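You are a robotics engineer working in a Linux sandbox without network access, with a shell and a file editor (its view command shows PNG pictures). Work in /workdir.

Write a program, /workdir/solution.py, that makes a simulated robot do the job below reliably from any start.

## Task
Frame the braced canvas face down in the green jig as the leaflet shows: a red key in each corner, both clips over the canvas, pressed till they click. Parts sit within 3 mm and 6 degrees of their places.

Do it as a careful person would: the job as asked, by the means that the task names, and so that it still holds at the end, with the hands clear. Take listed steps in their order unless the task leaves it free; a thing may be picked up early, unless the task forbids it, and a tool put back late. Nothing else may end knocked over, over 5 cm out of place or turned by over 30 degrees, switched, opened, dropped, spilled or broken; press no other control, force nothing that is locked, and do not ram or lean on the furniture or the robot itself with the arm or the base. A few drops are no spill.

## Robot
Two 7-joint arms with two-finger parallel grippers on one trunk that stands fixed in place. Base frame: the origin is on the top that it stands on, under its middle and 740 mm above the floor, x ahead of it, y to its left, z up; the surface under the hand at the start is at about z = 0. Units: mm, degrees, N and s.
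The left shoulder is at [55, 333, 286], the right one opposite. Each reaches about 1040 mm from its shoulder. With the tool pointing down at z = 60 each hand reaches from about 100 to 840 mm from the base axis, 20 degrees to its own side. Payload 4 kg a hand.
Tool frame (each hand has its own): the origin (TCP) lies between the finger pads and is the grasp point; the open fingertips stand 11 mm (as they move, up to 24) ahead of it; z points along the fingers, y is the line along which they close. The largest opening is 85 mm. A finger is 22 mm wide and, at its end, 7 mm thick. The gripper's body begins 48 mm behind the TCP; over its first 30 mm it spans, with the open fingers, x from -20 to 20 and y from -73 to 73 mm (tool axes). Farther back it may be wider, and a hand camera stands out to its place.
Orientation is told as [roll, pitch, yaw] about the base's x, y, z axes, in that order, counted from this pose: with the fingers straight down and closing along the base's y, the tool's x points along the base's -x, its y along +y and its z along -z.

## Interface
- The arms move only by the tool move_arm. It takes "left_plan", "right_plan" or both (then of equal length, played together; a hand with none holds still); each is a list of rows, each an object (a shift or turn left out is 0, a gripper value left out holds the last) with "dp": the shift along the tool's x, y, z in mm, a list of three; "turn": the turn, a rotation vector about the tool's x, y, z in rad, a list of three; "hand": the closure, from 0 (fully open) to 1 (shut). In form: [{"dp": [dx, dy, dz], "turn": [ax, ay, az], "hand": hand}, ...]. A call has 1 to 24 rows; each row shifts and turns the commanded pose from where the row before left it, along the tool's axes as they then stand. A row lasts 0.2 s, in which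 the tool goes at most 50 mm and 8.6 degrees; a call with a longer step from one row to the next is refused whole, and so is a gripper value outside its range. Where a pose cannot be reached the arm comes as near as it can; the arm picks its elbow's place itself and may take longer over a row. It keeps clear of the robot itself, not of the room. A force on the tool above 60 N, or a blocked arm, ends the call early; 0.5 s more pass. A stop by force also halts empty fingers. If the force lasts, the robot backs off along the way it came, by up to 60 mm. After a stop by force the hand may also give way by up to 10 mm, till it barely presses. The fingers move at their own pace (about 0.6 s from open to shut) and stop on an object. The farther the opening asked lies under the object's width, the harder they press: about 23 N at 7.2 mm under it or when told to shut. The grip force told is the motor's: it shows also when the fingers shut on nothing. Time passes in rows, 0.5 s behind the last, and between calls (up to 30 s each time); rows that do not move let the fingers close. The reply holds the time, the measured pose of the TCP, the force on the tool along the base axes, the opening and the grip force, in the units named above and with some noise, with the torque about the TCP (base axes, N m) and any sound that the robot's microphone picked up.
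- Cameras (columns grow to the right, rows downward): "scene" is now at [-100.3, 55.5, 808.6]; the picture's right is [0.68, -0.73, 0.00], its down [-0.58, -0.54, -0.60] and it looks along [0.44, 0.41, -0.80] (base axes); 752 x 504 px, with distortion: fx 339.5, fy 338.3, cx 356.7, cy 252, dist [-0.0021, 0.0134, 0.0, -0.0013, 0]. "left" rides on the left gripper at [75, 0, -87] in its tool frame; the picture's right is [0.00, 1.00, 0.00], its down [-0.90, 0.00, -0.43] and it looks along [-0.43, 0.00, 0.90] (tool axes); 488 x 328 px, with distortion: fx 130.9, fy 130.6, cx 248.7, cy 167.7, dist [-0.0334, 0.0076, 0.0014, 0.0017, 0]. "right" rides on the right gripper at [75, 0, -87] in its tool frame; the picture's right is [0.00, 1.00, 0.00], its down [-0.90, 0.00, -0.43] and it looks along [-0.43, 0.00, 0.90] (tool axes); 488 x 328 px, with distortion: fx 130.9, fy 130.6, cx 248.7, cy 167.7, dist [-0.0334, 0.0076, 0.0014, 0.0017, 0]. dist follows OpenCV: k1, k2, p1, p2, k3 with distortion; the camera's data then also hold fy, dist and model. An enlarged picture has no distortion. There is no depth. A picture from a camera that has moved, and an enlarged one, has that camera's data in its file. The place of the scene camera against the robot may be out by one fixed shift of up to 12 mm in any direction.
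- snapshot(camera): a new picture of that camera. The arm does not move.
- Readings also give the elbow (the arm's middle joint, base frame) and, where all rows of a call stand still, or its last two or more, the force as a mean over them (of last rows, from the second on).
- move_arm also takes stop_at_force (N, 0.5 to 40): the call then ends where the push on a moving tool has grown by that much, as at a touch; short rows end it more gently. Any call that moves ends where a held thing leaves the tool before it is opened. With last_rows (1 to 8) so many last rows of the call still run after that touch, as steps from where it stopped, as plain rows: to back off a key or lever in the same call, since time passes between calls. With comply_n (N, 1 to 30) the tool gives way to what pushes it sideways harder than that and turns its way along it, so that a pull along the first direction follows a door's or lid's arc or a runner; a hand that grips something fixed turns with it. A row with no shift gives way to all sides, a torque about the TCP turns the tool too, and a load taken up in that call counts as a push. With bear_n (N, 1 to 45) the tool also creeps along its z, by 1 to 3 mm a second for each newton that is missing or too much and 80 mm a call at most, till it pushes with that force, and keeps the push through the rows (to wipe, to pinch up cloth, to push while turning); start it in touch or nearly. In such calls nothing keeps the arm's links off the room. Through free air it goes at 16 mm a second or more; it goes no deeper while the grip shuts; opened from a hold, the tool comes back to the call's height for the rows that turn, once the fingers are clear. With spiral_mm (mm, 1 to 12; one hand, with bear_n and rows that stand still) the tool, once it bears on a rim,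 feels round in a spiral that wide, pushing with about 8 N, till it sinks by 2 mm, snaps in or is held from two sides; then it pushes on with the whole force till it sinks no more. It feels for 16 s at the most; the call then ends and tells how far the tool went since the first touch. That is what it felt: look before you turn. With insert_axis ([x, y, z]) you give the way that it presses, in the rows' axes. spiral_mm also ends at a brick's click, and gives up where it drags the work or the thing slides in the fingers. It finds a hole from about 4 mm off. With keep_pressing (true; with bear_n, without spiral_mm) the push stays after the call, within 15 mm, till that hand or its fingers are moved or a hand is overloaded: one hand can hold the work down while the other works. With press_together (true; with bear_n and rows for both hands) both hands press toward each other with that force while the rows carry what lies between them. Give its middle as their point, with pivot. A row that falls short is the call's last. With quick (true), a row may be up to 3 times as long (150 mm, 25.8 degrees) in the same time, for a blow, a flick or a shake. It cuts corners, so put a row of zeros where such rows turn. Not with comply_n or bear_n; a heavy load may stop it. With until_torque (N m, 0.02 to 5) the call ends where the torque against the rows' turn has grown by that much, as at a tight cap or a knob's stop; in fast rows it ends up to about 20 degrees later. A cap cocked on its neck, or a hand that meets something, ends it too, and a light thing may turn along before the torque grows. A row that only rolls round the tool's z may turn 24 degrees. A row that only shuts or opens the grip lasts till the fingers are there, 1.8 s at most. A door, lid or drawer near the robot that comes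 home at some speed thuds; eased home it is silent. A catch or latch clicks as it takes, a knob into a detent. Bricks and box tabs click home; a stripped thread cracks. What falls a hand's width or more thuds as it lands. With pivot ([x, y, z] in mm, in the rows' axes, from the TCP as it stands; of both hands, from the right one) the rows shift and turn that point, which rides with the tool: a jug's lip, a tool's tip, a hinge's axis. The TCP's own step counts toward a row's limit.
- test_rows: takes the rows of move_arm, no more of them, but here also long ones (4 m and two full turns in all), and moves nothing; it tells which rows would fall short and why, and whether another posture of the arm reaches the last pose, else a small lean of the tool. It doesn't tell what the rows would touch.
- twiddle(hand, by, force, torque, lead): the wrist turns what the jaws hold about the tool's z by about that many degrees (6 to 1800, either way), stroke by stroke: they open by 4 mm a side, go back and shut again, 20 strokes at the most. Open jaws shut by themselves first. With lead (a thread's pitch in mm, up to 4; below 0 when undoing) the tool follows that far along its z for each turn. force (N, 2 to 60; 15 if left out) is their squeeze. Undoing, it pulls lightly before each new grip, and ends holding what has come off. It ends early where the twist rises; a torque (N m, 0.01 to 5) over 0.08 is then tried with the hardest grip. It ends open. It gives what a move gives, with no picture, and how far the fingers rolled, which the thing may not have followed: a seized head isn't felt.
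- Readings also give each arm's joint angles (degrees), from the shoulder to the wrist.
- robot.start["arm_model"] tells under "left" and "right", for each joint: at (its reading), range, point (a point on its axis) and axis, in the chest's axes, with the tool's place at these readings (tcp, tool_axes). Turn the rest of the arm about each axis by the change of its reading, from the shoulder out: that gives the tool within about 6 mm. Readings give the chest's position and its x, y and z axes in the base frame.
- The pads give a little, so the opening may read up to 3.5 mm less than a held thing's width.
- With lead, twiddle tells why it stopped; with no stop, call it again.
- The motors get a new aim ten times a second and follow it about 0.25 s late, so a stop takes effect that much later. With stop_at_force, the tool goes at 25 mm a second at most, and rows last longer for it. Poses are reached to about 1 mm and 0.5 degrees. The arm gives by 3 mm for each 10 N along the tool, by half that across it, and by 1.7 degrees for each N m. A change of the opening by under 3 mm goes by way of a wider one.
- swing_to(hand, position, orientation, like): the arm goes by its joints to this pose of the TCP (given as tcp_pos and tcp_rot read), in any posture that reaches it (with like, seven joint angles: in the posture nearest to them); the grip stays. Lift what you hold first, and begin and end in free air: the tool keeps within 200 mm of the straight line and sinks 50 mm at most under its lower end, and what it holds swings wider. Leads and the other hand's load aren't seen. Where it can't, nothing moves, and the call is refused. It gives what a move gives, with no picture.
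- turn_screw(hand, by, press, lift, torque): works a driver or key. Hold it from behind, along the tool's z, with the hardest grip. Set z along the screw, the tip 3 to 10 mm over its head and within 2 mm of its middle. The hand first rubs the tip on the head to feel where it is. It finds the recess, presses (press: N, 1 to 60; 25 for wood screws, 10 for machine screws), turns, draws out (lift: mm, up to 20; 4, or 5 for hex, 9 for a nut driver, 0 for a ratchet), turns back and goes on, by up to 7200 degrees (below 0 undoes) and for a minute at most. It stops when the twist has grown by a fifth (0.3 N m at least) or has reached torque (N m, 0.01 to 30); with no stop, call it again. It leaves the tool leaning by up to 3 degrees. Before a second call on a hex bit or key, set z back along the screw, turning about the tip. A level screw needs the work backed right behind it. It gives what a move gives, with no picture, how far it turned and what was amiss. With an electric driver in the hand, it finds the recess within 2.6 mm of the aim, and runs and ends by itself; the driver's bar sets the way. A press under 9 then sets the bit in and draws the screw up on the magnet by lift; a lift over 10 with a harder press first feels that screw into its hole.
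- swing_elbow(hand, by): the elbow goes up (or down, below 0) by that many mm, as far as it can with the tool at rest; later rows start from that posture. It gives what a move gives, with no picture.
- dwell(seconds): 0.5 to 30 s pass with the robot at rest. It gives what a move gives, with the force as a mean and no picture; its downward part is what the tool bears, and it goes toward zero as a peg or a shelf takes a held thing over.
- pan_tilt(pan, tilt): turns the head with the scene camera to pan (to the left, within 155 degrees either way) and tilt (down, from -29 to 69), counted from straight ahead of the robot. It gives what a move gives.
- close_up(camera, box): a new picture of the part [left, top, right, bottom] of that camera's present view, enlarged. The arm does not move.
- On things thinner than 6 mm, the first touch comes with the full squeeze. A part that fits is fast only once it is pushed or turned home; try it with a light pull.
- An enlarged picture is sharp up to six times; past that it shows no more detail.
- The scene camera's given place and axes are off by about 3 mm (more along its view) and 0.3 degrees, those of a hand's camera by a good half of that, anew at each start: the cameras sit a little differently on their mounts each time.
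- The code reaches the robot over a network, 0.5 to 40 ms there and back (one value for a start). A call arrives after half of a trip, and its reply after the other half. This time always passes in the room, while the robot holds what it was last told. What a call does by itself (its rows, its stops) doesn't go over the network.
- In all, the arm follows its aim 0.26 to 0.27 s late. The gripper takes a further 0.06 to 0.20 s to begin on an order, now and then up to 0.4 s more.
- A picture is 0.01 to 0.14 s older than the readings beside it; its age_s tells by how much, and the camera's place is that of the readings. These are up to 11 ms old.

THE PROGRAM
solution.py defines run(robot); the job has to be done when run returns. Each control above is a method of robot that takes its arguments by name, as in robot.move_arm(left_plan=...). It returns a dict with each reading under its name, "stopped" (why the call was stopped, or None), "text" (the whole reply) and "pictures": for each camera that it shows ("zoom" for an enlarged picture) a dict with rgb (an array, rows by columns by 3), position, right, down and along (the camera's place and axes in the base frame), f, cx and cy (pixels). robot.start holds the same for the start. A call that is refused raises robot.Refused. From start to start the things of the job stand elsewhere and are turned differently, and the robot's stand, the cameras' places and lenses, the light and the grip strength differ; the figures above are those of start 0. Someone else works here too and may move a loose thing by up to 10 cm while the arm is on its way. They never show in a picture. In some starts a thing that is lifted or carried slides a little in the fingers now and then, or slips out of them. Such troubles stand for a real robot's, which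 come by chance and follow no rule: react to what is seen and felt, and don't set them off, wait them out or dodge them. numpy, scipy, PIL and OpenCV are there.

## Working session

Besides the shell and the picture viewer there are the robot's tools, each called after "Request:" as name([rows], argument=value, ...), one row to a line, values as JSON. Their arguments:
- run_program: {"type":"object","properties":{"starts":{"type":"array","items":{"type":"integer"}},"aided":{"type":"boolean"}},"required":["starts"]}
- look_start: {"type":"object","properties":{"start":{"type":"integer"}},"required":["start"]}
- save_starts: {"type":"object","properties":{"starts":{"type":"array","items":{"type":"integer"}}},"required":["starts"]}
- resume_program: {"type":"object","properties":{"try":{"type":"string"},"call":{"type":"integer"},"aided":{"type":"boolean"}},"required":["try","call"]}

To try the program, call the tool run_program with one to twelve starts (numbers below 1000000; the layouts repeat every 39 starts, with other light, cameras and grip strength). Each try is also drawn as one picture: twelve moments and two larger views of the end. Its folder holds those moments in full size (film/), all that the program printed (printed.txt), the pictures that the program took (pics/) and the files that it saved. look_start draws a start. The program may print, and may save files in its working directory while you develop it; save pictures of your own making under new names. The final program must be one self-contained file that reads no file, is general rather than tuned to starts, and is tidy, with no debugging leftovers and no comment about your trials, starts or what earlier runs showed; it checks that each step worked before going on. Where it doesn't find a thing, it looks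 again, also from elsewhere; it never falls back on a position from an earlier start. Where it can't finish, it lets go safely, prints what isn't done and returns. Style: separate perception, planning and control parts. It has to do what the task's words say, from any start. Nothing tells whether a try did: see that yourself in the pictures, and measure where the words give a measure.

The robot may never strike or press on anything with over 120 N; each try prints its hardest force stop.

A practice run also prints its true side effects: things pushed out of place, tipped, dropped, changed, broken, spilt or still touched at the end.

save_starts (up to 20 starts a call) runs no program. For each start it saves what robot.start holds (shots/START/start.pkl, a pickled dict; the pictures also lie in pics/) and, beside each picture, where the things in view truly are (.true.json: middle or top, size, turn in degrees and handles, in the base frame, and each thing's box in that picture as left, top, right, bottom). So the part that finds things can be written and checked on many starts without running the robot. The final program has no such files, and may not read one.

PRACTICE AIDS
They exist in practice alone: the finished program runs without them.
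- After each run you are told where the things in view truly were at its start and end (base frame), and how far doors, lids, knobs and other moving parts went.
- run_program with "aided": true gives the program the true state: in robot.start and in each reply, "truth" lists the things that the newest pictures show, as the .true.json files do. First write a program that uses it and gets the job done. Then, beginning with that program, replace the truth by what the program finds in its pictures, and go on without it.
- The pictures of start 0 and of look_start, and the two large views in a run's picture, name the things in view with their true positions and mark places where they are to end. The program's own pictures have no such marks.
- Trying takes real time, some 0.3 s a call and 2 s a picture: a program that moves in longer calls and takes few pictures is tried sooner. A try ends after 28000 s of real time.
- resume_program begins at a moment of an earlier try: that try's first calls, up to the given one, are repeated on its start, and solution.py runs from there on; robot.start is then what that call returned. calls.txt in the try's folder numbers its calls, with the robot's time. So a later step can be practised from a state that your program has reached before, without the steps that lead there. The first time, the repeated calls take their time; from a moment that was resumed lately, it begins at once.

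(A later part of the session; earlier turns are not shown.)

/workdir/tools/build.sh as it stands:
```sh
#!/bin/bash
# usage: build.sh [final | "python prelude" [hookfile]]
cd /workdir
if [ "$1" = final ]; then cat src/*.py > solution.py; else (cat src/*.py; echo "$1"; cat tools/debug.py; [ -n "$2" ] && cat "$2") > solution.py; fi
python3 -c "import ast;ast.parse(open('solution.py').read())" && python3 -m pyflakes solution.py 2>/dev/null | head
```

```bash
cd /workdir; cat src/75_eyes.py src/77_mover.py
```

```text
# ======================================================================================
# Control, part 2: the cameras
# ======================================================================================

class Camera:
    """Takes enlarged pictures, which have no distortion."""

    fewest = 1      # how many points of the table a picture has to be of use for

    def __init__(self, rig, world, name):
        self.rig, self.world, self.name = rig, world, name
        self.lens = rig.robot.start["pictures"][name]
        self.size = np.array(np.shape(self.lens["rgb"])[1::-1])
        self.correction = np.eye(4)

    def outlook(self):
        """What the camera would show now, without taking a picture."""
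        return View(self.lens, self.pose(), self.robot_in_view() + self.world.leaflet_solids())

    def zoom(self, centre=(0, 0), times=1.0):
        half = (self.size - 0.02) / (2 * np.clip(times, 1, 6))
        centre = np.clip(centre, half + 0.005, self.size - half - 0.005)
        reply = self.rig.call("close_up", camera=self.name, box=np.r_[centre - half, centre + half].tolist())
        picture = reply["pictures"]["zoom"]
        self.note(camera_pose(picture))
        return View(picture, self.pose(), self.outlook().occluders)

    def look(self, spots):
        """Pictures, as large as can be, of those of the round spots (point, radius) that are in sight."""
        outlook, views = self.outlook(), []
        for point, radius in spots:
            ring = at_height(circle(radius, corners=12), 0)
            core = point + np.vstack([0.6 * ring, 0.2 * ring])
            if outlook.sees(core, 3).mean() > 0.15 and not any(view.contains(view.project(core)).all() for view in views):
                pixels = outlook.project(point + ring)
                views.append(self.zoom((pixels.min(0) + pixels.max(0)) / 2, (self.size / np.ptp(pixels, axis=0)).min()))
        return views

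    def has_in_sight(self, shape, pose):
        """Whether a good share of one of a thing's details would show in a picture."""
        ring, outlook = at_height(circle(8, corners=12), 0), self.outlook()
        return any(outlook.sees(apply(pose, point) + ring, 3).mean() > 0.45 for point, _ in shape.details)

    def look_at(self, shape, pose, margin=0.0, middle=False):
        spots = shape.details + [((0, 0, 20), 45)] * (middle and not shape.small)
        return self.look([(apply(pose, point), radius + margin) for point, radius in spots])

    def scan(self, points, detail):
        """Pictures, with so many pixels per mm, of those of the points which the camera sees well, and which these are."""
        outlook, views = self.outlook(), []
        pixels, scale = outlook.project(points), outlook.pixels_per_mm(points)
        times = np.minimum(detail / scale, 6)
        seen = outlook.sees(points, 4) & (6 * scale > 1) & (unit(outlook.eye - points)[:, 2] > 0.5)
        pending = np.flatnonzero(seen)
        while len(pending):
            reach = 0.46 * self.size / np.maximum(times[pending], 1)[:, None]
            first = pixels[pending[np.argmax(norm(pixels[pending] - pixels[pending].mean(0)))]]
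            centres = np.all(np.abs(pixels[pending] - first) <= reach, 1)
            inside = np.all(np.abs(pixels[pending[centres], None] - pixels[pending]) <= reach[centres, None], 2)
            best = inside.sum(1).argmax()
            if inside[best].sum() >= self.fewest:
                views.append(self.zoom(pixels[pending[centres][best]], times[pending[centres][best]]))
            else:
                seen[pending[inside[best]]] = False
            pending = pending[~inside[best]]
        return views, seen


class HeadCamera(Camera):
    PAN_AXIS = np.array([-160.0, 0.0])
    fewest = 6

    def __init__(self, rig, world):
        super().__init__(rig, world, "scene")
        self.told = camera_pose(self.lens)

    def pose(self):
        return self.correction @ self.told

    def note(self, told):
        self.told = told

    def robot_in_view(self):
        return [Balls.joined([arm.body() for arm in self.rig.arms] + [STAND])]

    def turn(self, pan, tilt):
        """Turns the head, and gives its whole view from there."""
        self.rig.call("pan_tilt", pan=float(np.clip(pan, -150, 150)), tilt=float(np.clip(tilt, 20, 68.5)))
        return self.zoom()

    def face(self, point):
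        x, y = point[:2] - self.PAN_AXIS
        return self.turn(np.arctan2(y, x) / DEG, np.arctan2(self.told[2, 3] - point[2], np.hypot(x, y) - 70) / DEG)


class HandCamera(Camera):
    def __init__(self, rig, world, arm):
        super().__init__(rig, world, arm.side)
        self.arm = arm
        self.offsets = []               # of the place that pictures tell from the one the readings give
        self.told = None
        self.calibrated = False

    def pose(self):
        if self.told and self.told[0] is self.rig.reading:
            return shifted(self.told[1], -np.median(self.offsets, 0)) @ self.correction
        return self.arm.pose @ CAMERA_MOUNT @ self.correction

    def note(self, told):
        if not self.told or self.told[0] is not self.rig.reading:
            self.offsets.append(place_of(told) - place_of(self.arm.pose @ CAMERA_MOUNT))
        self.told = self.rig.reading, told

    def robot_in_view(self):
        solids = [solid.grown(1.0).moved(self.arm.pose) for solid in gripper_solids(round(self.arm.opening))]
        return solids + [Balls.joined([self.arm.body(False), self.rig.other(self.arm).body(), MAST])]


# ======================================================================================
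# Control, part 3: getting about, and keeping track of the table
# ======================================================================================

class Mover:
    """Takes one arm at a time where it is wanted, with the other one out of the way."""

    def __init__(self, rig, world):
        self.rig, self.world = rig, world
        self.planner = Planner(world, {arm.side: arm.chain for arm in rig.arms})
        self.resting = set()
        self.trails = {arm: [] for arm in rig.arms}     # the postures that each arm came through, the latest first

    def starts(self):
        return {arm.side: (arm.posture, 1.0 if arm in self.resting else 0.0) for arm in self.rig.arms}

    def travel(self, arm, posture):
        self.resting.discard(arm)
        for tries_left in (2, 1, 0):
            space = Space(self.world, arm.chain, self.rig.other(arm).body(), arm.opening, arm.load)
            route = space.route(arm.posture, posture, self.trails[arm], self.planner.random, detour=tries_left < 2)
            if route is None:
                raise NoWay(f"the {arm.side} arm finds no free way")
            try:
                for waypoint in route:
                    self.trails[arm].insert(0, arm.posture)
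                    arm.swing(waypoint)
                return
            except NoWay:
                if not tries_left:
                    arm.chain.refused.append(arm.chain.tools(posture)[0])
                    raise

    def rest(self, arm):
        if arm not in self.resting:
            self.travel(arm, self.planner.rest(arm.side))
            self.resting.add(arm)

    def go(self, arm, posture):
        self.rest(self.rig.other(arm))
        self.travel(arm, posture)

    def go_to_see(self, points, distance, afresh=False):
        """Brings the handier arm's camera before some points, afresh from another side; gives that arm, if any."""
        def is_new(side, posture):
            arm = self.rig.arm(side)
            return gap_between(arm.pose, arm.chain.tools(posture)[0])[1] > 50 * DEG

        options = []
        for side, (posture, first_cost) in self.starts().items():
            options += [(first_cost + cost, side, lookout)
                        for cost, lookout, _ in self.planner.lookouts(side, points, distance, posture)
                        if not afresh or is_new(side, lookout)][:2]
        for _, side, posture in sorted(options, key=lambda option: option[0]):
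            try:
                self.go(self.rig.arm(side), posture)
                return self.rig.arm(side)
            except NoWay:
                continue
        return None


class Search:
    """One search of the table, till no part of some kinds is missing."""

    def __init__(self, world, kinds, points, fallen):
        self.world, self.kinds, self.points, self.fallen = world, set(kinds), points, fallen
        self.unseen = points
        self.views = {}         # of each camera; those of two cameras do not agree well enough to be used together
        self.doubts = []        # (kind, fit) that a look from elsewhere has to settle
        self.settled = []

    def sweep(self, camera, detail=1.0):
        """Looks at what the camera can see of the rest; tells whether the search is over."""
        world = self.world
        fresh, seen = camera.scan(self.unseen, detail)
        points, self.unseen = self.unseen[seen], self.unseen[~seen]
        views = self.views[camera] = self.views.get(camera, []) + fresh
        for kind in filter(world.missing, SHAPES if fresh else ()):
            tried, looks = [], 0
            for shape, pose in candidates(world, kind, views, points, self.fallen and kind in self.kinds):
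                if not world.missing(kind) or looks == 6:
                    break
                if world.has_room(shape, pose) and not is_among(kind, pose, self.settled):
                    fit = suggested(shape, pose, views, world.things(near=place_of(pose), within=shape.radius + 40))
                    if fit and not is_among(shape, fit.pose, tried):
                        tried.append((shape, fit))
                        looks += self.identify(camera, kind, fit)
        return not any(map(world.missing, self.kinds))

    def identify(self, camera, kind, first):
        """Adds a candidate to the world if a closer look bears it out; tells whether that look was in vain."""
        world, shape, close = self.world, first.shape, []
        others = world.things(near=place_of(first.pose), within=shape.radius + 40)
        pose = settled(shape, first.pose, others) if first.pose[2, 3] else first.pose
        shapes = sorted(LIES[kind], key=lambda other: other is not shape) if self.fallen else [shape]
        doubted = is_among(kind, pose, self.doubts)

        def new_part(views):
            fit = recognise(shapes, pose, views, others, 0.7 * shape.radius if shape.small and self.fallen else 8)
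            real = (fit and is_telling(world, fit) and not is_mirage(world, fit, views)
                    and world.has_room(fit.shape, fit.pose) and not world.has_twin(kind, fit.pose))
            return Part(kind, fit.shape, fit.pose) if real else None

        part = None if shape.small else new_part(self.views[camera])
        if part is None and not (camera.name == "scene" and doubted):
            close = camera.look_at(shape, pose, 10)
            part = new_part(close)
        if part:
            pushed = world.crowded_out(part.shape, part.pose)
            world.parts = [other for other in world.parts if other not in pushed] + [part]
            self.kinds.update(other.kind for other in pushed)
            return False
        if close and shape.small and (camera.name != "scene" or not suggested(shape, pose, close, others)):
            self.settled.append((kind, first))
        elif not doubted and (close or not shape.small):
            self.doubts.append((kind, first))
        return bool(close)

    def spots(self):
        """Crowds of points for a hand's camera to look at: likely finds, then doubts and what is unseen in turn."""
        visited = []
        for turn in itertools.count():
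            doubts = [(kind, fit) for kind, fit in self.doubts if self.world.missing(kind)
                      and self.world.has_room(fit.shape, fit.pose) and not is_among(kind, fit.pose, visited)]
            kind, fit = max(doubts, key=lambda doubt: doubt[1].score, default=(None, None))
            if fit and (fit.score > LIKELY_FIT or turn % 2 or not len(self.unseen)):
                visited.append((kind, fit))
                details = apply(fit.pose, [point for point, _ in fit.shape.details])
                self.unseen = np.vstack([self.unseen, self.points[cdist(self.points, details).min(1) < 60]])
                yield details
            elif not len(self.unseen):
                return
            else:
                crowd = self.unseen[self.world.thickest(self.unseen, 130)]
                yield crowd
                left = cdist(self.unseen, crowd).min(1) == 0
                if left.sum() > 0.8 * len(crowd):
                    self.unseen = self.unseen[~left]


def is_among(name, pose, known):
    """Whether one of the known (name, fit) lies at about this pose."""
    def is_like(fit):
        offset = place_of(pose) - place_of(fit.pose)
        return (norm(offset[:2]) < 12 and abs(offset[2]) < 4
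                and (fit.shape.small or fit.shape.gap_between(pose, fit.pose)[1] < 15 * DEG))
    return any(is_like(fit) for other, fit in known if other == name)


class Watcher:
    """Finds and measures things, and keeps the world up to date."""

    def __init__(self, rig, world, mover):
        self.rig, self.world, self.mover = rig, world, mover
        self.head = HeadCamera(rig, world)
        self.cameras = {arm: HandCamera(rig, world, arm) for arm in rig.arms}
        self.once_lost = set()      # the kinds of which a part may lie anyhow

    def wide_views(self):
        """Whole views of the head camera: as it stands, then with the elbows out of the way and from side to side."""
        yield self.head.zoom()
        for arm in self.rig.arms:
            arm.raise_elbow()
        yield self.head.zoom() if self.world.jig is None else self.head.face(apply(self.world.jig, (0, 200, 0)))
        for pan in (0, 35, -35):
            yield self.head.turn(pan, 55)

    def survey_room(self):
        """Finds the jig, the leaflet and the borders of the table before any hand moves."""
        world = self.world
        for view in self.wide_views():
            guess = guess_jig(view)
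            jig = find_jig(guess, self.head.look([(place_of(guess), JIG.radius)]))
            if jig is not None:
                self.head.correction = shifted(self.head.correction, -jig[2, 3] * UP)
                world.jig, view.pose = levelled(jig, 0), self.head.pose()
                world.leaflet = find_leaflet(world.jig, view)
            if world.leaflet is not None:
                break
        else:
            raise Trouble(f"the {'jig' if world.jig is None else 'leaflet'} is not in sight")
        view.occluders += world.leaflet_solids()
        for name, heading, nearest, farthest, along in BORDERS:
            distance = find_border(world.jig, [view], heading, nearest, farthest, along)
            if distance is None:
                other = self.head.face(apply(world.jig @ flat(0, 0, 0, heading), (nearest, 0, 0)))
                distance = find_border(world.jig, [view, other], heading, nearest, farthest, along) or nearest
            setattr(world, name, distance if name == "back" else -distance)

    def calibrate(self, arm):
        """Finds how a hand's camera sits on its mount by looking at the jig from three sides."""
        world, camera = self.world, self.cameras[arm]
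        points = [apply(world.jig, np.multiply(point, (0.6, 0.6, 1))) for point, _ in JIG.details]
        point = min(points, key=lambda point: abs(norm(point[:2] - arm.chain.shoulder[:2]) - 470))
        others = [solid for part in world.parts for solid in part.solids()]
        views, yaws, pose = [], [], world.jig
        for _ in range(3):
            lookouts = [(posture, yaw) for _, posture, yaw in self.mover.planner.lookouts(arm.side, point, 205, arm.posture)
                        if all(abs(wrap(yaw - used)) > 80 * DEG for used in yaws)]
            if not lookouts:
                break
            self.mover.go(arm, lookouts[0][0])
            yaws.append(lookouts[0][1])
            if not views:
                pose = locate(JIG, pose, [camera.zoom(camera.size / 2, 1.6)], 28, 3 * DEG, others).pose
            views += camera.look_at(JIG, pose)
        correction, fit = fit_mount(JIG, pose, views, others)
        if len(yaws) < 2 or fit.score < GOOD_FIT:
            raise Trouble(f"the {arm.side} hand's camera does not make out the jig")
        camera.correction = camera.correction @ correction
        if not any(camera.calibrated for camera in self.cameras.values()):
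            change = fit.pose @ inverse(world.jig)
            world.move_all(change)
            self.head.correction = change @ self.head.correction
        camera.calibrated = True

    def search(self, kinds, points, fallen=True, by_head=True):
        """Looks over these points of the table, from the head and then from the hands; tells whether that did."""
        world = self.world
        bare = np.all([body.distance(points + 5 * UP) > 5 for body in world.fixtures()], 0)
        search = Search(world, kinds, points[bare], fallen)
        if any(map(search.sweep, self.cameras_at_hand())):
            return True
        if by_head and len(search.unseen):
            self.head.face(search.unseen[world.thickest(search.unseen, 500)].mean(0))
            if search.sweep(self.head):
                return True
            for arm in self.rig.arms:
                self.mover.rest(arm)
            outside = search.unseen
            for _ in range(3):
                if search.sweep(self.head):
                    return True
                outlook = self.head.outlook()
                outside = outside[~outlook.contains(outlook.project(outside), 4)]
                if len(outside) < 6:
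                    break
                self.head.face(outside[world.thickest(outside, 500)].mean(0))
        self.calibrate_one()
        for spot in itertools.islice(search.spots(), 8 if by_head else 20):
            arm = self.mover.go_to_see(spot, 320)
            if arm and search.sweep(self.cameras[arm]):
                return True
        return False

    def search_closely(self, kind, points):
        """Looks over the same points from one place after another; tells whether that did."""
        return len(points) and any(Search(self.world, [kind], points, True).sweep(camera, 1.8)
                                   for camera in self.cameras_on(points))

    def calibrate_one(self):
        """The first hand's camera to be calibrated also tells where the jig is exactly."""
        def awkwardness(arm):
            return abs(norm(self.world.jig[:2, 3] - arm.chain.shoulder[:2]) - 430)
        if not any(camera.calibrated for camera in self.cameras.values()):
            self.calibrate(min(self.rig.arms, key=awkwardness))

    def cameras_at_hand(self):
        return [camera for arm, camera in self.cameras.items() if camera.calibrated and arm.pose[2, 3] < 300]

    def cameras_on(self, points):
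        """Cameras that look at some points from one place after another."""
        yield from self.cameras_at_hand()
        for distance in (190, 260):
            arm = self.mover.go_to_see(points, distance, afresh=True)
            yield from [self.cameras[arm]] if arm else []
        for arm in self.rig.arms:
            self.mover.rest(arm)
        self.head.face(points.mean(0))
        yield self.head

    def find(self, kind, near=None):
        """Searches about the spot where a part was lost, then the whole table, its places, and all from near by."""
        points = self.world.table_points()
        if near is not None:
            self.once_lost.add(kind)
            away = norm(points[:, :2] - near[:2])
            found = (SHAPES[kind].small and self.search_closely(kind, points[away < 110])
                     or self.search([kind], points[away < 260]))
        else:
            found = kind not in self.once_lost and self.search([kind], points, fallen=False)
        found = (found or self.search([kind], points) or self.find_in_place(kind)
                 or self.search([kind], points, by_head=False))
        for part, place in itertools.product(self.world.loose(kind), self.world.open_places(kind)):
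            if self.world.in_place(part, place):
                part.place = place
        return found

    def find_in_place(self, kind):
        """Looks whether missing parts have fallen right into their places."""
        for place in self.world.open_places(kind):
            part = Part(kind, SHAPES[kind], self.world.seat(kind, place), place)
            if self.world.missing(kind) and self.inspect(part):
                self.world.parts.append(replace(part, place=None))
        return not self.world.missing(kind)

    def measure(self, camera, part):
        """Measures a part from where a camera is; tells whether it shows the part."""
        reach = 16.0 if part.rough else 6.0
        others = self.world.things(part, place_of(part.pose), part.shape.radius + 40)
        shapes = sorted(LIES[part.kind], key=lambda shape: shape is not part.shape)
        views = camera.look_at(part.shape, part.pose, reach - 6, middle=True)
        fit = recognise(shapes if part.place is None else shapes[:1], part.pose, views, others, reach)
        if fit is None or part.place is None and is_mirage(self.world, fit, views, part):
            return False
        part.shape, part.pose, part.rough = fit.shape, fit.pose, False
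        return True

    def shows(self, camera, part):
        """Whether a camera shows a part where it should be."""
        if part.kind == "key" and part.place is not None:
            return shows_key(part.pose, camera.look_at(part.shape, part.pose))
        return self.measure(camera, part)

    def inspect(self, part):
        """Whether a part is to be seen where it should be, if need be from elsewhere."""
        details = apply(part.pose, [point for point, _ in part.shape.details])
        return any(self.shows(camera, part) for camera in self.cameras_on(details))

    def measure_load(self, arm):
        """Measures the part in the fingers, if it is in sight; tells whether nothing speaks against its pose."""
        load, shape = arm.load, arm.load.part.shape
        views = self.cameras[arm].look_at(shape, arm.pose @ load.in_tool, middle=True)
        if not Fit.judged(shape, arm.pose @ load.in_tool, views).detail_scores:
            return True
        fit = fit_in_hand(load, arm.pose, views)
        plain = min([fit.score] + fit.detail_scores) > FAIR_FIT
        if plain:
            load.in_tool = inverse(arm.pose) @ fit.pose
        return plain

    def measure_frame(self, arm, corners=QUADRANTS):
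        """Measures the mouldings in the jig at some corners; gives the pictures."""
        world, camera = self.world, self.cameras[arm]
        spots = [(apply(world.jig, (sx * (FRAME_HALF[0] - 20), sy * (FRAME_HALF[1] - 20), FRAME_TOP)), 40) for sx, sy in corners]
        views = camera.look(spots)
        held = arm.load.part.shape.solids_at(arm.pose @ arm.load.in_tool) if arm.load else []
        for part in world.fitted(*MOULDINGS):
            fit = refine(part.shape, part.pose, views, world.things(part) + held, slack=(1.0, 1.0, 0.002))
            if fit.score > GOOD_FIT and fit.detail_scores:
                part.pose = fit.pose
        return views
```

```bash
cd /workdir; cat src/80_job.py; cat tools/hook_drop.py; cat tools/brief.sh
```

```text
# ======================================================================================
# Control, part 4: taking parts and putting them down
# ======================================================================================

class Hands:
    """What an arm does with a part once it hovers over the part or over where the part is to go."""

    def __init__(self, world):
        self.world = world

    def approach(self, arm, part, tool, beyond=0.0):
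        """Comes down to a tool pose at a part; tells whether the fingers met something."""
        arm.line(shifted(tool, 35 * UP), rest=0)
        touched = arm.line(shifted(tool, -beyond * UP), step=5, touch=6, rest=2)
        part.rough = True
        return touched

    def pick(self, arm, part, grasp, goal):
        if self.approach(arm, part, part.pose @ grasp.tool):
            raise Trouble(f"the fingers came down on something at a {part.kind}")
        width = arm.grip()
        if not -4 < width - grasp.width < 2:
            arm.open_to(grasp.opening)
            raise Trouble(f"the fingers closed to {width:.0f} mm at a {part.kind}")
        self.world.parts.remove(part)
        arm.load = Load(part, grasp, held_pose(part, grasp, arm.pose), goal)
        arm.rise(lift_from(part.pose))

    def drag(self, arm, part, touch, shift):
        """Draws a part over the table under the closed fingertips."""
        if not self.approach(arm, part, part.pose @ touch.tool, beyond=12):
            raise Trouble(f"the fingers found no {part.kind} to draw along")
        arm.line(shifted(arm.aim, shift), step=5, bear_n=4, insert_axis=arm.downward)
        part.pose, arm.aim = shifted(part.pose, shift), arm.pose
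        arm.rise(lift_from(part.pose) - 5)

    def poise(self, arm, pose):
        """Brings the held part exactly to a pose in free air; tells whether the way there was free."""
        if arm.line(arm.tool_for(shifted(pose, 3 * UP)), step=5, touch=8):
            return False
        arm.trim(arm.tool_for(pose))
        return True

    def lower(self, arm, pose, touch, beyond=14.0):
        """Lowers the held part toward a pose and beyond, till it bears; gives how far above the pose it stays."""
        arm.line(arm.tool_for(shifted(pose, -beyond * UP)), step=1.6, touch=touch, rest=2)
        return (arm.pose @ arm.load.in_tool)[2, 3] - pose[2, 3]

    def let_go(self, arm, pose, place=None):
        part = arm.load.part
        if is_on_edge(part, pose):
            arm.trim(arm.pose)
            arm.sweep(sweep_from(pose), arm.opening + 6)
        else:
            arm.open_to(arm.opening + RELEASE_PLAY)
        part.pose, part.place, part.rough = pose, place, place is None
        self.world.parts.append(part)
        arm.load = None

    def set_down(self, arm, pose):
        if not arm.line(arm.tool_for(shifted(pose, 12 * UP)), step=5, touch=5):
            self.lower(arm, pose, 6, pose[2, 3] + 14)
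        self.let_go(arm, pose)
        arm.rise(lift_from(pose))

    def insert(self, arm, seat):
        """Sets the held part into its place; tells whether it went in."""
        ways = {"long moulding": self.insert_long, "short moulding": self.insert_short, "key": self.insert_key,
                "canvas": self.insert_canvas, "clip": self.insert_clip}
        return ways[arm.load.part.kind](arm, seat)

    def insert_long(self, arm, seat):
        seat = seat @ flat(0, -0.3)
        return self.poise(arm, shifted(seat, (BLOCK_HEIGHT + 2) * UP)) and self.lower(arm, seat, 14) < 3

    def insert_short(self, arm, seat):
        """Comes in from outside just over the jig's blocks, so that the mitres find each other."""
        seat = seat @ flat(0, -0.3)
        over = shifted(seat, (BLOCK_HEIGHT + 2.5) * UP)
        outside = over @ flat(0, -5)
        if not self.poise(arm, shifted(outside, 9 * UP)) or self.lower(arm, outside, 6, 0) > 3:
            return False
        arm.trim(arm.tool_for(over))
        return self.lower(arm, seat, 14) < 3

    def insert_key(self, arm, seat):
        """Takes a key into its pockets till the fingertips meet the frame."""
        tips = apply(arm.tool_for(seat), gripper_skin(round(arm.opening)))[:, 2].min()
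        end = shifted(seat, (FRAME_TOP - tips) * UP)
        return self.poise(arm, shifted(seat, (POCKET_DEPTH + 1.5) * UP)) and self.lower(arm, end, 10, 5) < 1.8

    def insert_canvas(self, arm, seat):
        """If the canvas catches on the frame, the hand feels around for the opening."""
        depth = MOULDING_HEIGHT - LIP_HEIGHT
        if not self.poise(arm, shifted(seat, (depth + 1.5) * UP)):
            return False
        return self.lower(arm, seat, 7) < 3 or self.feel_in(arm, seat, 8) < 3

    def insert_clip(self, arm, seat):
        arm.heard_click = False
        if not self.poise(arm, shifted(seat, (PIN_HEIGHT + 1.5) * UP)):
            return False
        return self.lower(arm, seat, 12) < 2 or arm.heard_click

    def feel_in(self, arm, seat, force):
        """Bears down on the held part and feels round till it sinks; gives how far above its place it stays."""
        arm.spiral(force, 4)
        return (arm.pose @ arm.load.in_tool)[2, 3] - seat[2, 3]

    def press(self, arm, point, force):
        """Presses down on a point with the closed fingertips; gives how far above it they stay."""
        tool = shifted(pads_over(rigid(turn=turn_of(arm.aim)), 0, 0, 0.5), point)
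        arm.line(shifted(arm.aim, max(tool[2, 3] + 16 - arm.aim[2, 3], 0) * UP))
        arm.grip()
        arm.line(shifted(tool, 13 * UP), rest=0)
        arm.line(shifted(tool, -(force / 3 + 2) * UP), step=2.5, touch=force, rest=2)
        return arm.pose[2, 3] - tool[2, 3]

    def press_home(self, arm, part):
        """Presses a key down flush, or a clip till it clicks; gives by how much it still stands proud."""
        top, proud = apply(part.pose, GRIPS[part.shape].top * UP), 0.0
        for force in {"key": (8, 25, 38), "clip": (25, 38)}.get(part.kind, ()):
            if part.kind == "clip" and arm.heard_click:
                return 0.0
            proud = self.press(arm, top, force)
            if proud < PROUD:
                break
        return proud


# ======================================================================================
# The job
# ======================================================================================

PROUD = 2.0         # how far over its place a key or clip may stay
VIEWING_GAP = 30.0  # the opening that lets a hand's camera see between the fingers
MOST_PARTS = 20     # counting those that have to be fitted again
MOST_STEPS = 50     # for one part
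MOST_SETBACKS = 14


class Job:
    def __init__(self, robot):
        self.rig = Rig(robot)
        self.world = World([STAND] + [arm.chain.column() for arm in self.rig.arms])
        self.mover = Mover(self.rig, self.world)
        self.planner = self.mover.planner
        self.watcher = Watcher(self.rig, self.world, self.mover)
        self.hands = Hands(self.world)
        self.lost = None            # the kind of a part that is to be sought, and the spot where it was last
        self.in_doubt = False       # whether the mouldings may have been pushed about

    def work(self):
        self.watcher.survey_room()
        self.persist(self.take_stock)
        for _ in range(MOST_PARTS):
            self.persist(self.advance)
            if not self.world.next_kind():
                self.persist(self.review)
            if not self.world.next_kind():
                return

    def persist(self, step):
        """Repeats a step till it tells that it is done, making good what goes wrong on the way."""
        setbacks = 0
        for _ in range(MOST_STEPS):
            try:
                self.recover()
                if step():
                    return
            except Trouble as trouble:
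                setbacks += 1
                if setbacks > MOST_SETBACKS or isinstance(trouble, Hopeless):
                    raise
                print(f"Setback: {trouble}")
        raise Trouble("the work makes no headway")

    def recover(self):
        """Takes note of a part that has slipped out, and lifts the hands clear of the things."""
        for arm in self.rig.arms:
            if arm.load and not arm.holds():
                self.lost, arm.load = (arm.load.part.kind, place_of(arm.pose)), None
            if arm.pose[2, 3] < HOVER:
                arm.aim = arm.pose
                arm.rise(HOVER + 25 - arm.pose[2, 3])

    def take_stock(self):
        self.watcher.search(PLACES, self.world.table_points(), fallen=False)
        self.watcher.calibrate_one()
        return True

    def advance(self):
        """Does the next thing toward fitting one more part; tells whether that is done."""
        kind = self.world.next_kind()
        holder = next((arm for arm in self.rig.arms if arm.load), None)
        if holder:
            return self.deliver(holder)
        if self.lost:
            lost, self.lost = self.lost, None
            self.watcher.find(*lost)
        elif self.in_doubt and not self.world.fitted("key"):
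            self.review()
        elif kind and self.world.loose(kind):
            self.fetch(kind)
        elif kind and not self.watcher.find(kind) and not self.world.loose(kind):
            raise Hopeless(f"a {kind} is nowhere to be seen")
        return kind is None

    def forget(self, part):
        self.world.parts.remove(part)
        self.lost = part.kind, place_of(part.pose)

    def choose(self, kind):
        """The next transfer. Parts that have gone astray come first, as they may be in the way."""
        parts, starts = self.world.loose(kind), self.mover.starts()
        for group in [[part] for part in parts if part.astray] + [[part for part in parts if not part.astray]]:
            transfer = group and self.planner.transfer(group, starts)
            if transfer:
                return transfer
        unsure = next((part for part in parts if part.rough), None)
        if unsure is None:
            raise Hopeless(f"no {kind} can be brought to its place")
        if not self.watcher.inspect(unsure):
            self.forget(unsure)
        raise Trouble(f"a {kind} cannot be taken where it seemed to lie")

    def fetch(self, kind):
        """Takes up a part, unless a look from above it calls for a new plan."""
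        transfer = self.choose(kind)
        arm, part, grasp = self.rig.arm(transfer.side), transfer.part, transfer.grasp
        camera, shape, planned = self.watcher.cameras[arm], part.shape, part.pose
        if not camera.calibrated:
            self.watcher.calibrate(arm)
            return
        part.wear += 0.3
        arm.open_to(min(arm.opening, grasp.opening))
        self.mover.go(arm, transfer.posture)
        arm.open_to(VIEWING_GAP if grasp.opening < VIEWING_GAP and self.planner.is_clear(arm.pose, VIEWING_GAP)
                    else grasp.opening)
        for other in self.world.parts:
            if other is not part and other.rough:
                if finger_room(planned @ grasp.tool, grasp.opening, other.solids()) < 15:
                    self.watcher.measure(camera, other)
        hidden = not camera.has_in_sight(shape, planned)
        if hidden and part.rough and self.watcher.inspect(part):
            return
        if part.rough if hidden else not self.watcher.measure(camera, part):
            self.forget(part)
            raise Trouble(f"a {kind} is not where it was seen")
        distance, angle = gap_between(planned, part.pose)
        if part.shape is shape and distance < 20 and angle < 12 * DEG:
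            if self.planner.fingers_fit(part, part.pose, grasp.tool, grasp.opening):
                self.take(arm, transfer, planned)

    def take(self, arm, transfer, planned):
        part, grasp, goal = transfer.part, transfer.grasp, transfer.goal
        arm.open_to(grasp.opening)
        if grasp.width:
            self.hands.pick(arm, part, grasp, goal)
        else:
            self.hands.drag(arm, part, grasp, (place_of(goal.pose) - place_of(planned)) * (1, 1, 0))

    def deliver(self, arm):
        """Brings the held part to its place or to a free spot; tells whether it is in its place."""
        load, part = arm.load, arm.load.part
        choice = self.planner.delivery(arm.side, load, arm.posture)
        if choice is None:
            raise Hopeless(f"there is nowhere to put the {part.kind}")
        load.goal, posture = choice
        try:
            self.mover.go(arm, posture)
        except NoWay:
            load.goal = None
            raise
        known = self.watcher.measure_load(arm)
        if load.goal.place is None:
            self.hands.set_down(arm, load.goal.pose)
            if part.pose[2, 3] > 0:     # it was turned up, and has fallen the rest of the way
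                self.forget(part)
            return False
        if not known and part.wear < 1:     # after some tries, touch has to tell
            load.tries = 0
            raise Trouble(f"the {part.kind} does not sit in the fingers as it should")
        self.fit_in(arm, part, load.goal)
        return True

    def seat_for(self, arm, kind, goal):
        """The place of the held part, after a fresh look at the mouldings that it goes onto."""
        if kind in ("key", "clip"):
            x, y, _ = place_of(PLACES[kind][goal.place])
            self.watcher.measure_frame(arm, [(sx, sy) for sx, sy in QUADRANTS if sx * x >= -1 and sy * y > 0])
        seat = self.world.seat(kind, goal.place)
        return seat @ flat(0, 0, 0, np.pi * round(yaw_of(inverse(seat) @ goal.pose) / np.pi))

    def fit_in(self, arm, part, goal):
        hover, seat = arm.aim, self.seat_for(arm, part.kind, goal)
        arm.load.tries -= 1
        if not self.hands.insert(arm, seat):
            self.in_doubt = True
            arm.rise(hover[2, 3] - arm.aim[2, 3])
            raise Trouble(f"a {part.kind} did not go into its place")
        self.in_doubt = False
        self.hands.let_go(arm, seat, goal.place)
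        proud = self.hands.press_home(arm, part)
        arm.rise(hover[2, 3] - arm.aim[2, 3])
        if proud >= PROUD:
            part.pose, part.place, part.rough = shifted(seat, proud * UP), None, True
            raise Trouble(f"a {part.kind} stands {proud:.0f} mm proud of its place")
        self.check(part)
        if part.kind == "key" and not self.world.open_places("key"):
            self.mover.go_to_see(place_of(self.world.jig), 230)
            for camera in self.watcher.cameras_at_hand():
                self.watcher.measure_frame(camera.arm)

    def check(self, part):
        """Looks at a part that was fitted. If it is not in its place, it counts as lost or loose again."""
        if not self.watcher.inspect(part):
            self.forget(part)
            raise Trouble(f"a {part.kind} is not in its place")
        if not self.world.in_place(part, part.place):
            part.place = None
            raise Trouble(f"a {part.kind} sits too far off its place")

    def review(self):
        """Looks over all that was fitted, but for mouldings that keys hold together."""
        self.mover.go_to_see(place_of(self.world.jig), 280)
        kinds = ("key", "canvas", "clip") if self.world.fitted("key") else PLACES
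        for part in self.world.fitted(*kinds):
            self.check(part)
        self.in_doubt = False
        return True

    def wind_up(self):
        """Puts down what is still held, takes the hands clear, and tells what is not done."""
        for arm in self.rig.arms if self.world.back else ():
            try:
                self.recover()
                if arm.load:
                    arm.load.tries, arm.load.goal = 0, None
                    self.deliver(arm)
                self.mover.rest(arm)
            except Trouble as trouble:
                print(f"The {arm.side} arm stays where it is: {trouble}")
        left = [f"{len(self.world.open_places(kind))} x {kind}" for kind in PLACES if self.world.open_places(kind)]
        print(f"Not fitted: {', '.join(left)}" if left else "The frame is finished.")


def run(robot):
    job = Job(robot)
    try:
        job.work()
    except Trouble as trouble:
        print(f"Giving up: {trouble}")
    job.wind_up()
# practice only: let keys and clips fall, to exercise the recovery
_DROPS=dict(globals().get('DROPS',{'key':2,'clip':4}))
_R=[None]
def _drop(job,arm,reach):
    part=arm.load.part
    if _R[0] is None: _R[0]=np.random.default_rng(int(np.sum(job.rig.robot.start['pictures']['scene']['rgb'],dtype=np.int64)))
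    r=_R[0]
    for _ in range(20):
        shift=np.r_[r.uniform(-reach,reach,2),r.uniform(0,12)]
        axis=r.uniform(0,2*np.pi); tilt=r.uniform(0,25)*DEG*np.array([np.cos(axis),np.sin(axis),0])
        T=rigid(place_of(arm.aim)+shift,tilt)@shifted(arm.aim,-place_of(arm.aim))
        q,miss=arm.chain.settle(arm.posture[None],T)
        if miss[0]<1 and job.planner.space(arm.side).clearance(q,True)[0]>8 and arm.chain.within_range(q,5*DEG)[0] and job.planner.is_clear(T,40):
            arm.swing(q[0],T); break
    _DROPS[part.kind]-=1
    _p('DROP',part.kind,place_of(arm.pose),len(LOG))
    arm.open_to(arm.opening+8); arm.grip()
    raise Trouble('dropped in practice')
_ml=Watcher.measure_load
def _ml2(w,arm):
    job=_JOB[0]; part=arm.load.part
    if _DROPS.get(part.kind,0)>0 and arm.load.goal.place is not None and (int(w.rig.reading['time']*7)%4 or part.kind=='clip'):
        _drop(job,arm,40)
    return _ml(w,arm)
Watcher.measure_load=_ml2
_pk=Hands.pick
def _pk2(h,arm,part,grasp,goal):
    _pk(h,arm,part,grasp,goal)
    if _DROPS.get(part.kind,0)>0 and not part.astray and int(arm.rig.reading['time']*7)%4==0: _drop(_JOB[0],arm,25)
Hands.pick=_pk2
#!/bin/bash
# brief.sh run-prefix : the unusual events of each try
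for d in /workdir/runs/$1*; do echo "== ${d##*/}"; grep "Setback\|STOPPED\|NOW\|hook\|other lie\|heard: th\|-> None\|Giving\|Not fit\|Trace\|FOUND False\|REFUSED\|spiral\|None [0-9.]*s" $d/trace.txt | grep -v "Setback: stopped" | sed 's/moulding/m/g; s/ open .*//; s/; the commanded.*one//; s/; the commanded pose[^[]*//; s/\.[0-9] / /g; s/\.[0-9]|/|/g' | cut -c1-150; done
```

```bash
cd /workdir; cat tools/plan_all.py | head -50; cat tools/landings.py; cat tools/debug.py | head -120
```

```text
exec(open('/workdir/tools/dev.py').read())
for k in map(int,sys.argv[1:]):
    w,C,q=true_world(k); P=Planner(w,C); out=[]; t00=time.time()
    print('layout',k,'jig',w.jig[:2,3].round(),round(yaw_of(w.jig)/DEG),len(w.parts))
    def go(side,end,load=None,opening=50):
        o='left' if side=='right' else 'right'; t0=time.time()
        r=Space(w,C[side],C[o].body(q[o]),opening,load).route(q[side],end,[],P.random)
        if r is None: pickle.dump((k,side,q[side],end,q[o],opening,[(p.kind,p.pose,p.place) for p in w.parts],load and (w.parts.index(load.part),load.in_tool)),open('/tmp/none_%d_%d.pkl'%(k,len(w.fitted(*PLACES))),'wb'))
        T=0 if r is None else sum(np.abs(a-b).max() for a,b in zip([q[side]]+r,r))/DEG/20
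        q[side]=end; return ('NONE' if r is None else '%d/%.0fs'%(len(r),T))+('[%.1f]'%(time.time()-t0) if time.time()-t0>1 else '')
    print('  park',[ (go(s,P.rest(s)),round(q[s][0]/DEG)) for s in C]); cur=None
    for kind in PLACES:
        n=0
        while w.loose(kind) and n<8:
            n+=1; t0=time.time()
            tr=P.transfer(w.loose(kind),{s:(q[s],0 if s==cur else 1) for s in C}); t1=time.time()-t0
            if tr is None: print('  ',kind,'NO PLAN',[p.pose[:2,3].round() for p in w.loose(kind)],w.open_places(kind),'%.1f'%t1); break
            pk=go(cur,P.rest(cur)) if cur not in (None,tr.side) else ''
            cur=tr.side; a=go(cur,tr.posture); load=Load(tr.part,tr.grasp,inverse(tr.grasp.tool),tr.goal)
            g,put=P.delivery(cur,load,q[cur]); b=go(cur,put,load,tr.grasp.width) if tr.grasp.width else 'DRAG'
            lean=np.degrees(np.arccos(-tr.grasp.tool[2,2]))
            if tr.grasp.cost>3 or g.place is None or 'NONE' in a+b+pk or '[' in a+b+pk or t1>8 :
                print('  ',kind,tr.part.pose[:2,3].round(),cur,'->',g.place,g.pose[:2,3].round(),'lean %.0f gc %.1f cost %.1f'%(lean,tr.grasp.cost,tr.cost),pk,a,b,'t %.1f'%t1)
            tr.part.pose=g.pose; tr.part.place=g.place
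    print('  total %.0f s'%(time.time()-t00))
# landings.py kind from to : random landings on and about the frame; follow the plans till the part is in its place
exec(open('/workdir/tools/dev.py').read())
kind=sys.argv[1]
def landing(seed):
    r=np.random.default_rng(seed); k=int(r.integers(20)); w,C,q=true_world(k)
    done=list(PLACES)[:list(PLACES).index(kind)]
    w.parts=[p for p in w.parts if p.kind not in done+[kind]]+[Part(kk,SHAPES[kk],w.nominal(kk,i),i,False) for kk in done for i in range(len(PLACES[kk]))]
    last=int(r.integers(len(PLACES[kind])))
    w.parts+=[Part(kind,SHAPES[kind],w.nominal(kind,i),i,False) for i in range(len(PLACES[kind])) if i!=last]
    while True:
        sh=LIES[kind][r.choice(len(LIES[kind]),p=[.35,.2,.2,.15,.1] if kind=='clip' else [.4,.35,.25])]
        P=settled(sh,w.jig@flat(r.uniform(-180,180),r.uniform(-150,190),0,r.uniform(0,7)),w.things())
        if seed>=1000:      # slide on till it touches something
            d=at_height(circle(1,corners=60),0)[r.integers(60)]; B=w.things()+w.fixtures()
            for _ in range(40):
                Q=shifted(P,1.0*d)
                if min(b.distance(apply(Q,sh.skin)+0.8*UP).min() for b in B)<0.2: break
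                P=Q
            P=settled(sh,P,w.things())
        if w.has_room(sh,P) and P[2,2]>np.cos((25 if not w.parts[0:0] and sh is SHAPES[kind] else 4)*DEG) and min(b.distance(apply(P,sh.skin)).min() for b in w.things()+w.fixtures())>-0.6: break
    part=Part(kind,sh,P,None,False); w.parts.append(part)
    return k,w,C,part,r
if __name__=='__main__' and len(sys.argv)>3:
  for seed in ([int(x) for x in sys.argv[3:]] if sys.argv[2]=='list' else range(int(sys.argv[2]),int(sys.argv[3]))):
    k,w,C,part,r=landing(seed); pl=Planner(w,C); starts={s:(pl.rest(s),0) for s in C}; loc=inverse(w.jig)@part.pose; t=time.time(); steps=[]; name=NAME[part.shape]; ok=False
    for _ in range(6):
        tr=pl.transfer([part],starts)
        if tr is None: steps.append('NONE'); break
        if not tr.grasp.width:
            steps.append('drag%.0f'%norm(place_of(tr.goal.pose)-place_of(part.pose))); part.pose=settled(part.shape,tr.goal.pose,w.things(part)); part.wear+=.3
        elif tr.goal.place is not None: ok=True; break
        else: steps.append('take%.0f'%tr.grasp.cost); ok=True; break
    print(seed,'ok  ' if ok else 'FAIL','lay',k,name,'(%.0f %.0f %.0f|%.0f t%.0f)'%(*loc[:3,3],yaw_of(loc)/DEG,np.arccos(min(1,loc[2,2]))/DEG),steps,'%.0fs'%(time.time()-t),flush=True)

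# ---------------- development wrapper (never part of the final program) ----------------
import sys, pickle, time as _time, traceback
np.set_printoptions(suppress=True,precision=1,linewidth=200)
LOG=[]; _T0=_time.time(); _JOB=[None]
_OUT=open('trace.txt','w')
_print=print
_N=[0]; _TRUTH=[None]
_NAME={s:k+('' if i==0 else str(i)) for k,l in LIES.items() for i,s in enumerate(l)}
def _p(*a):
    t='[%4.0f|%3d]'%(_JOB[0].rig.reading['time'],_N[0])
    _print(t,*a,file=_OUT,flush=True)
    if a[0].startswith(('END','Trace','Not','Giving','The ','REFUSED')): _print(t,*[str(x)[-700:] for x in a])
print=_p
def _xy(P): return '(%.1f %.1f %.1f|%.1f%s)'%(P[0,3],P[1,3],P[2,3],yaw_of(P)/DEG,' t%.0f'%(np.arccos(P[2,2])/DEG) if P[2,2]<0.9999 else '')
def _d(P): return '(%.1f %.1f %.1f|%.1f %.1f %.1f)'%(*P[:3,3],*(turn_of(P)/DEG))
def _wrap(cls,name,after=None,before=None):
    f=getattr(cls,name) if cls else globals()[name]
    def g(*a,**k):
        s=before(*a,**k) if before else None
        r=f(*a,**k)
        if after: after(r,s,*a,**k)
        return r
    if cls: setattr(cls,name,g)
    else: globals()[name]=g
_call0=Rig.call
def _call(rig,control,**k):
    try: r=_call0(rig,control,**k)
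    except NoWay as e:
        _p('REFUSED',str(e)); _p('  from',[a.posture/DEG for a in rig.arms],{n:np.array(v) for n,v in k.items() if 'plan' not in n}); raise
    _N[0]+=1
    if 'truth' in r: _TRUTH[0]=r['truth']
    if r.get('stopped') and 'as much as was asked' not in r['stopped']: _p('STOPPED',control,r['stopped'][:110],[place_of(a.pose) for a in rig.arms if a.pose[2,3]<500])
    if 'spiral_mm' in k: _p('  spiral',r['text'][:300].replace('\n',' | '))
    m=re.search(r'heard:.*',r.get('text',''))
    if m: _p('   ',m.group(0))
    return r
Rig.call=_call
def _zoom(v,s,cam,*a,**k):
    occ=[('B',o.centres,np.array(o.radii)) if isinstance(o,Balls) else ('S',o.corners,o.planes) for o in v.occluders]
    arm=getattr(cam,'arm',None); v.idx=len(LOG)
    LOG.append(dict(truth=_TRUTH[0],png=cv2.imencode('.png',v.rgb)[1],f=v.focal,c=v.centre,pose=v.pose,occ=occ,cam=cam.name,n=_N[0],tool=arm.pose if arm else None,
        parts=[(_NAME[p.shape],p.pose,p.place) for p in cam.world.parts],jig=cam.world.jig,leaflet=cam.world.leaflet,b=(cam.world.left,cam.world.back,cam.world.front),load=(_NAME[arm.load.part.shape],arm.load.in_tool) if arm and arm.load else None))
_wrap(Camera,'zoom',_zoom)
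def _ix(views): return [v.idx for v in views] if len(views)<5 else '%d..%d'%(views[0].idx,views[-1].idx)
_wrap(Watcher,'survey_room',lambda r,s,w:_p('room',_xy(w.world.jig),'leaf',_xy(w.world.leaflet),w.world.left,w.world.back,w.world.front,'dz %.1f'%w.head.correction[2,3]))
_wrap(None,'fit_mount',lambda r,s,sh,P,views,o:_p('mount',_d(r[0]),'score %.2f'%r[1].score,'jig',_xy(r[1].pose),_ix(views)))
_fits=[]
_wrap(None,'locate',lambda r,s,*a,**k:_fits.append(r))
def _sc(f): return '%.2f:'%f.score+' '.join('%.2f'%d for d in f.detail_scores)
def _rec(r,s,shapes,pose,views,*a,**k):
    if views:
        f=max(_fits,key=lambda f:merit(f)+0.03*(f.shape is shapes[0]))
        _p('  rec',_NAME[f.shape],'OK' if r else 'NO',_xy(f.pose),'d',_xy(inverse(pose)@f.pose),_sc(f),'alt '+' '.join('%.2f'%g.score for g in _fits if g is not f) if len(_fits)>1 else '',_ix(views))
_wrap(None,'recognise',_rec,lambda *a,**k:_fits.clear())
_wrap(None,'shows_key',lambda r,s,P,views:_p('  key seen',r,_ix(views)))
_wrap(None,'fit_in_hand',lambda r,s,load,tool,views:_p('  inhand',_NAME[load.part.shape],_sc(r),_d(rigid(apply(inverse(tool),place_of(r.pose))-place_of(load.in_tool),turn_of(inverse(tool)@r.pose@inverse(load.in_tool)))),_ix(views)))
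_wrap(Planner,'transfer',lambda r,s,pl,parts,st:_p('PLAN',_NAME[parts[0].shape],r and '%s %s -> %s %s lean %.0f gc %.1f open %.0f cost %.1f'%(r.side,_xy(r.part.pose),r.goal.place,_xy(r.goal.pose),np.degrees(np.arcsin(r.grasp.tool[2,0])),r.grasp.cost,r.grasp.opening,r.cost),'%.1fs'%(_time.process_time()-s)),lambda *a:_time.process_time())
_wrap(Arm,'grip',lambda r,s,arm:arm.opening>3 and _p('  grip %.1f F %.0f'%(r,arm.read('grasp_force')),'err',place_of(arm.pose)-place_of(arm.aim)))
def _low(r,s,job,arm,pose,*a,**k): _p('  lower left %.1f'%r,'part-seat',_d(inverse(pose)@arm.pose@arm.load.in_tool),'F',np.array(arm.read('contact_force')))
_wrap(Hands,'lower',_low); _wrap(Hands,'feel_in',_low)
_wrap(Hands,'poise',lambda r,s,*a:r or _p('  poise touched'))
_wrap(Hands,'drag',lambda r,s,h,arm,part,t,g:_p('  dragged to',_xy(part.pose)))
_wrap(Hands,'press',lambda r,s,job,arm,*a:_p('  press %.1f'%r,'F',np.array(arm.read('contact_force'))))
def _frame(r,s,w,*a,**k): _p('  frame',' '.join(_xy(inverse(w.world.nominal(p.kind,p.place))@p.pose) for p in w.world.fitted('long moulding','short moulding')),_ix(r))
_wrap(Watcher,'measure_frame',_frame)
_wrap(Job,'check',lambda r,s,job,part:_p('FITTED',part.kind,part.place,_xy(inverse(job.world.nominal(part.kind,part.place))@part.pose),len(LOG)-1))
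_wrap(Watcher,'search',lambda r,s,w,*a,**k:_p('FOUND',r,len(w.world.parts),'cpu %.0f'%(_time.process_time()-s)),lambda *a,**k:_time.process_time())
_wrap(Mover,'go_to_see',lambda r,s,m,pt,d,**k:_p('see',np.atleast_2d(pt).mean(0),len(pt),r and r.side,len(LOG)))
_wrap(Space,'route',lambda r,s,*a,**k:(r is None or len(r)>2 or _time.process_time()-s>2) and _p('  route',r and len(r),'%.1fs'%(_time.process_time()-s)),lambda *a,**k:_time.process_time())
class _Stop(Exception): pass
_STOP=globals().get('STOP_AFTER'); _LIMIT=globals().get('LIMIT',1500)
_Job=Job
class Job(_Job):
    def __init__(self,robot): _JOB[0]=self; super().__init__(robot)
    def advance(self):
        if _STOP and _STOP in ('survey',self.world.next_kind()) or self.rig.reading['time']>_LIMIT: raise _Stop()
        return super().advance()
if 'HOOK' in globals(): exec(HOOK)
_run=run
def run(robot):
    try: _run(robot)
    except _Stop: pass
    except Exception: _p('Trace',traceback.format_exc())
    job=_JOB[0]
    _p('END real %.0f cpu %.0f pics %d'%(_time.time()-_T0,_time.process_time(),len(LOG)),'fitted',len(job.world.fitted(*PLACES)))
    pickle.dump(dict(log=LOG,final=[(_NAME[p.shape],p.pose,p.place) for p in job.world.parts],jig=job.world.jig),open('log.pkl','wb'))
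```

```bash
cd /workdir; cp -r src /tmp/src_034; tools/build.sh "LIMIT=2000" tools/hook_drop.py; (timeout 1500 python3 tools/plan_all.py 0 1 2 3 4 5 6 7 8 9 10 11 12 13 14 15 16 17 18 19 > /tmp/plan_all.txt 2>&1 &) ; echo started
```

```text
started
```

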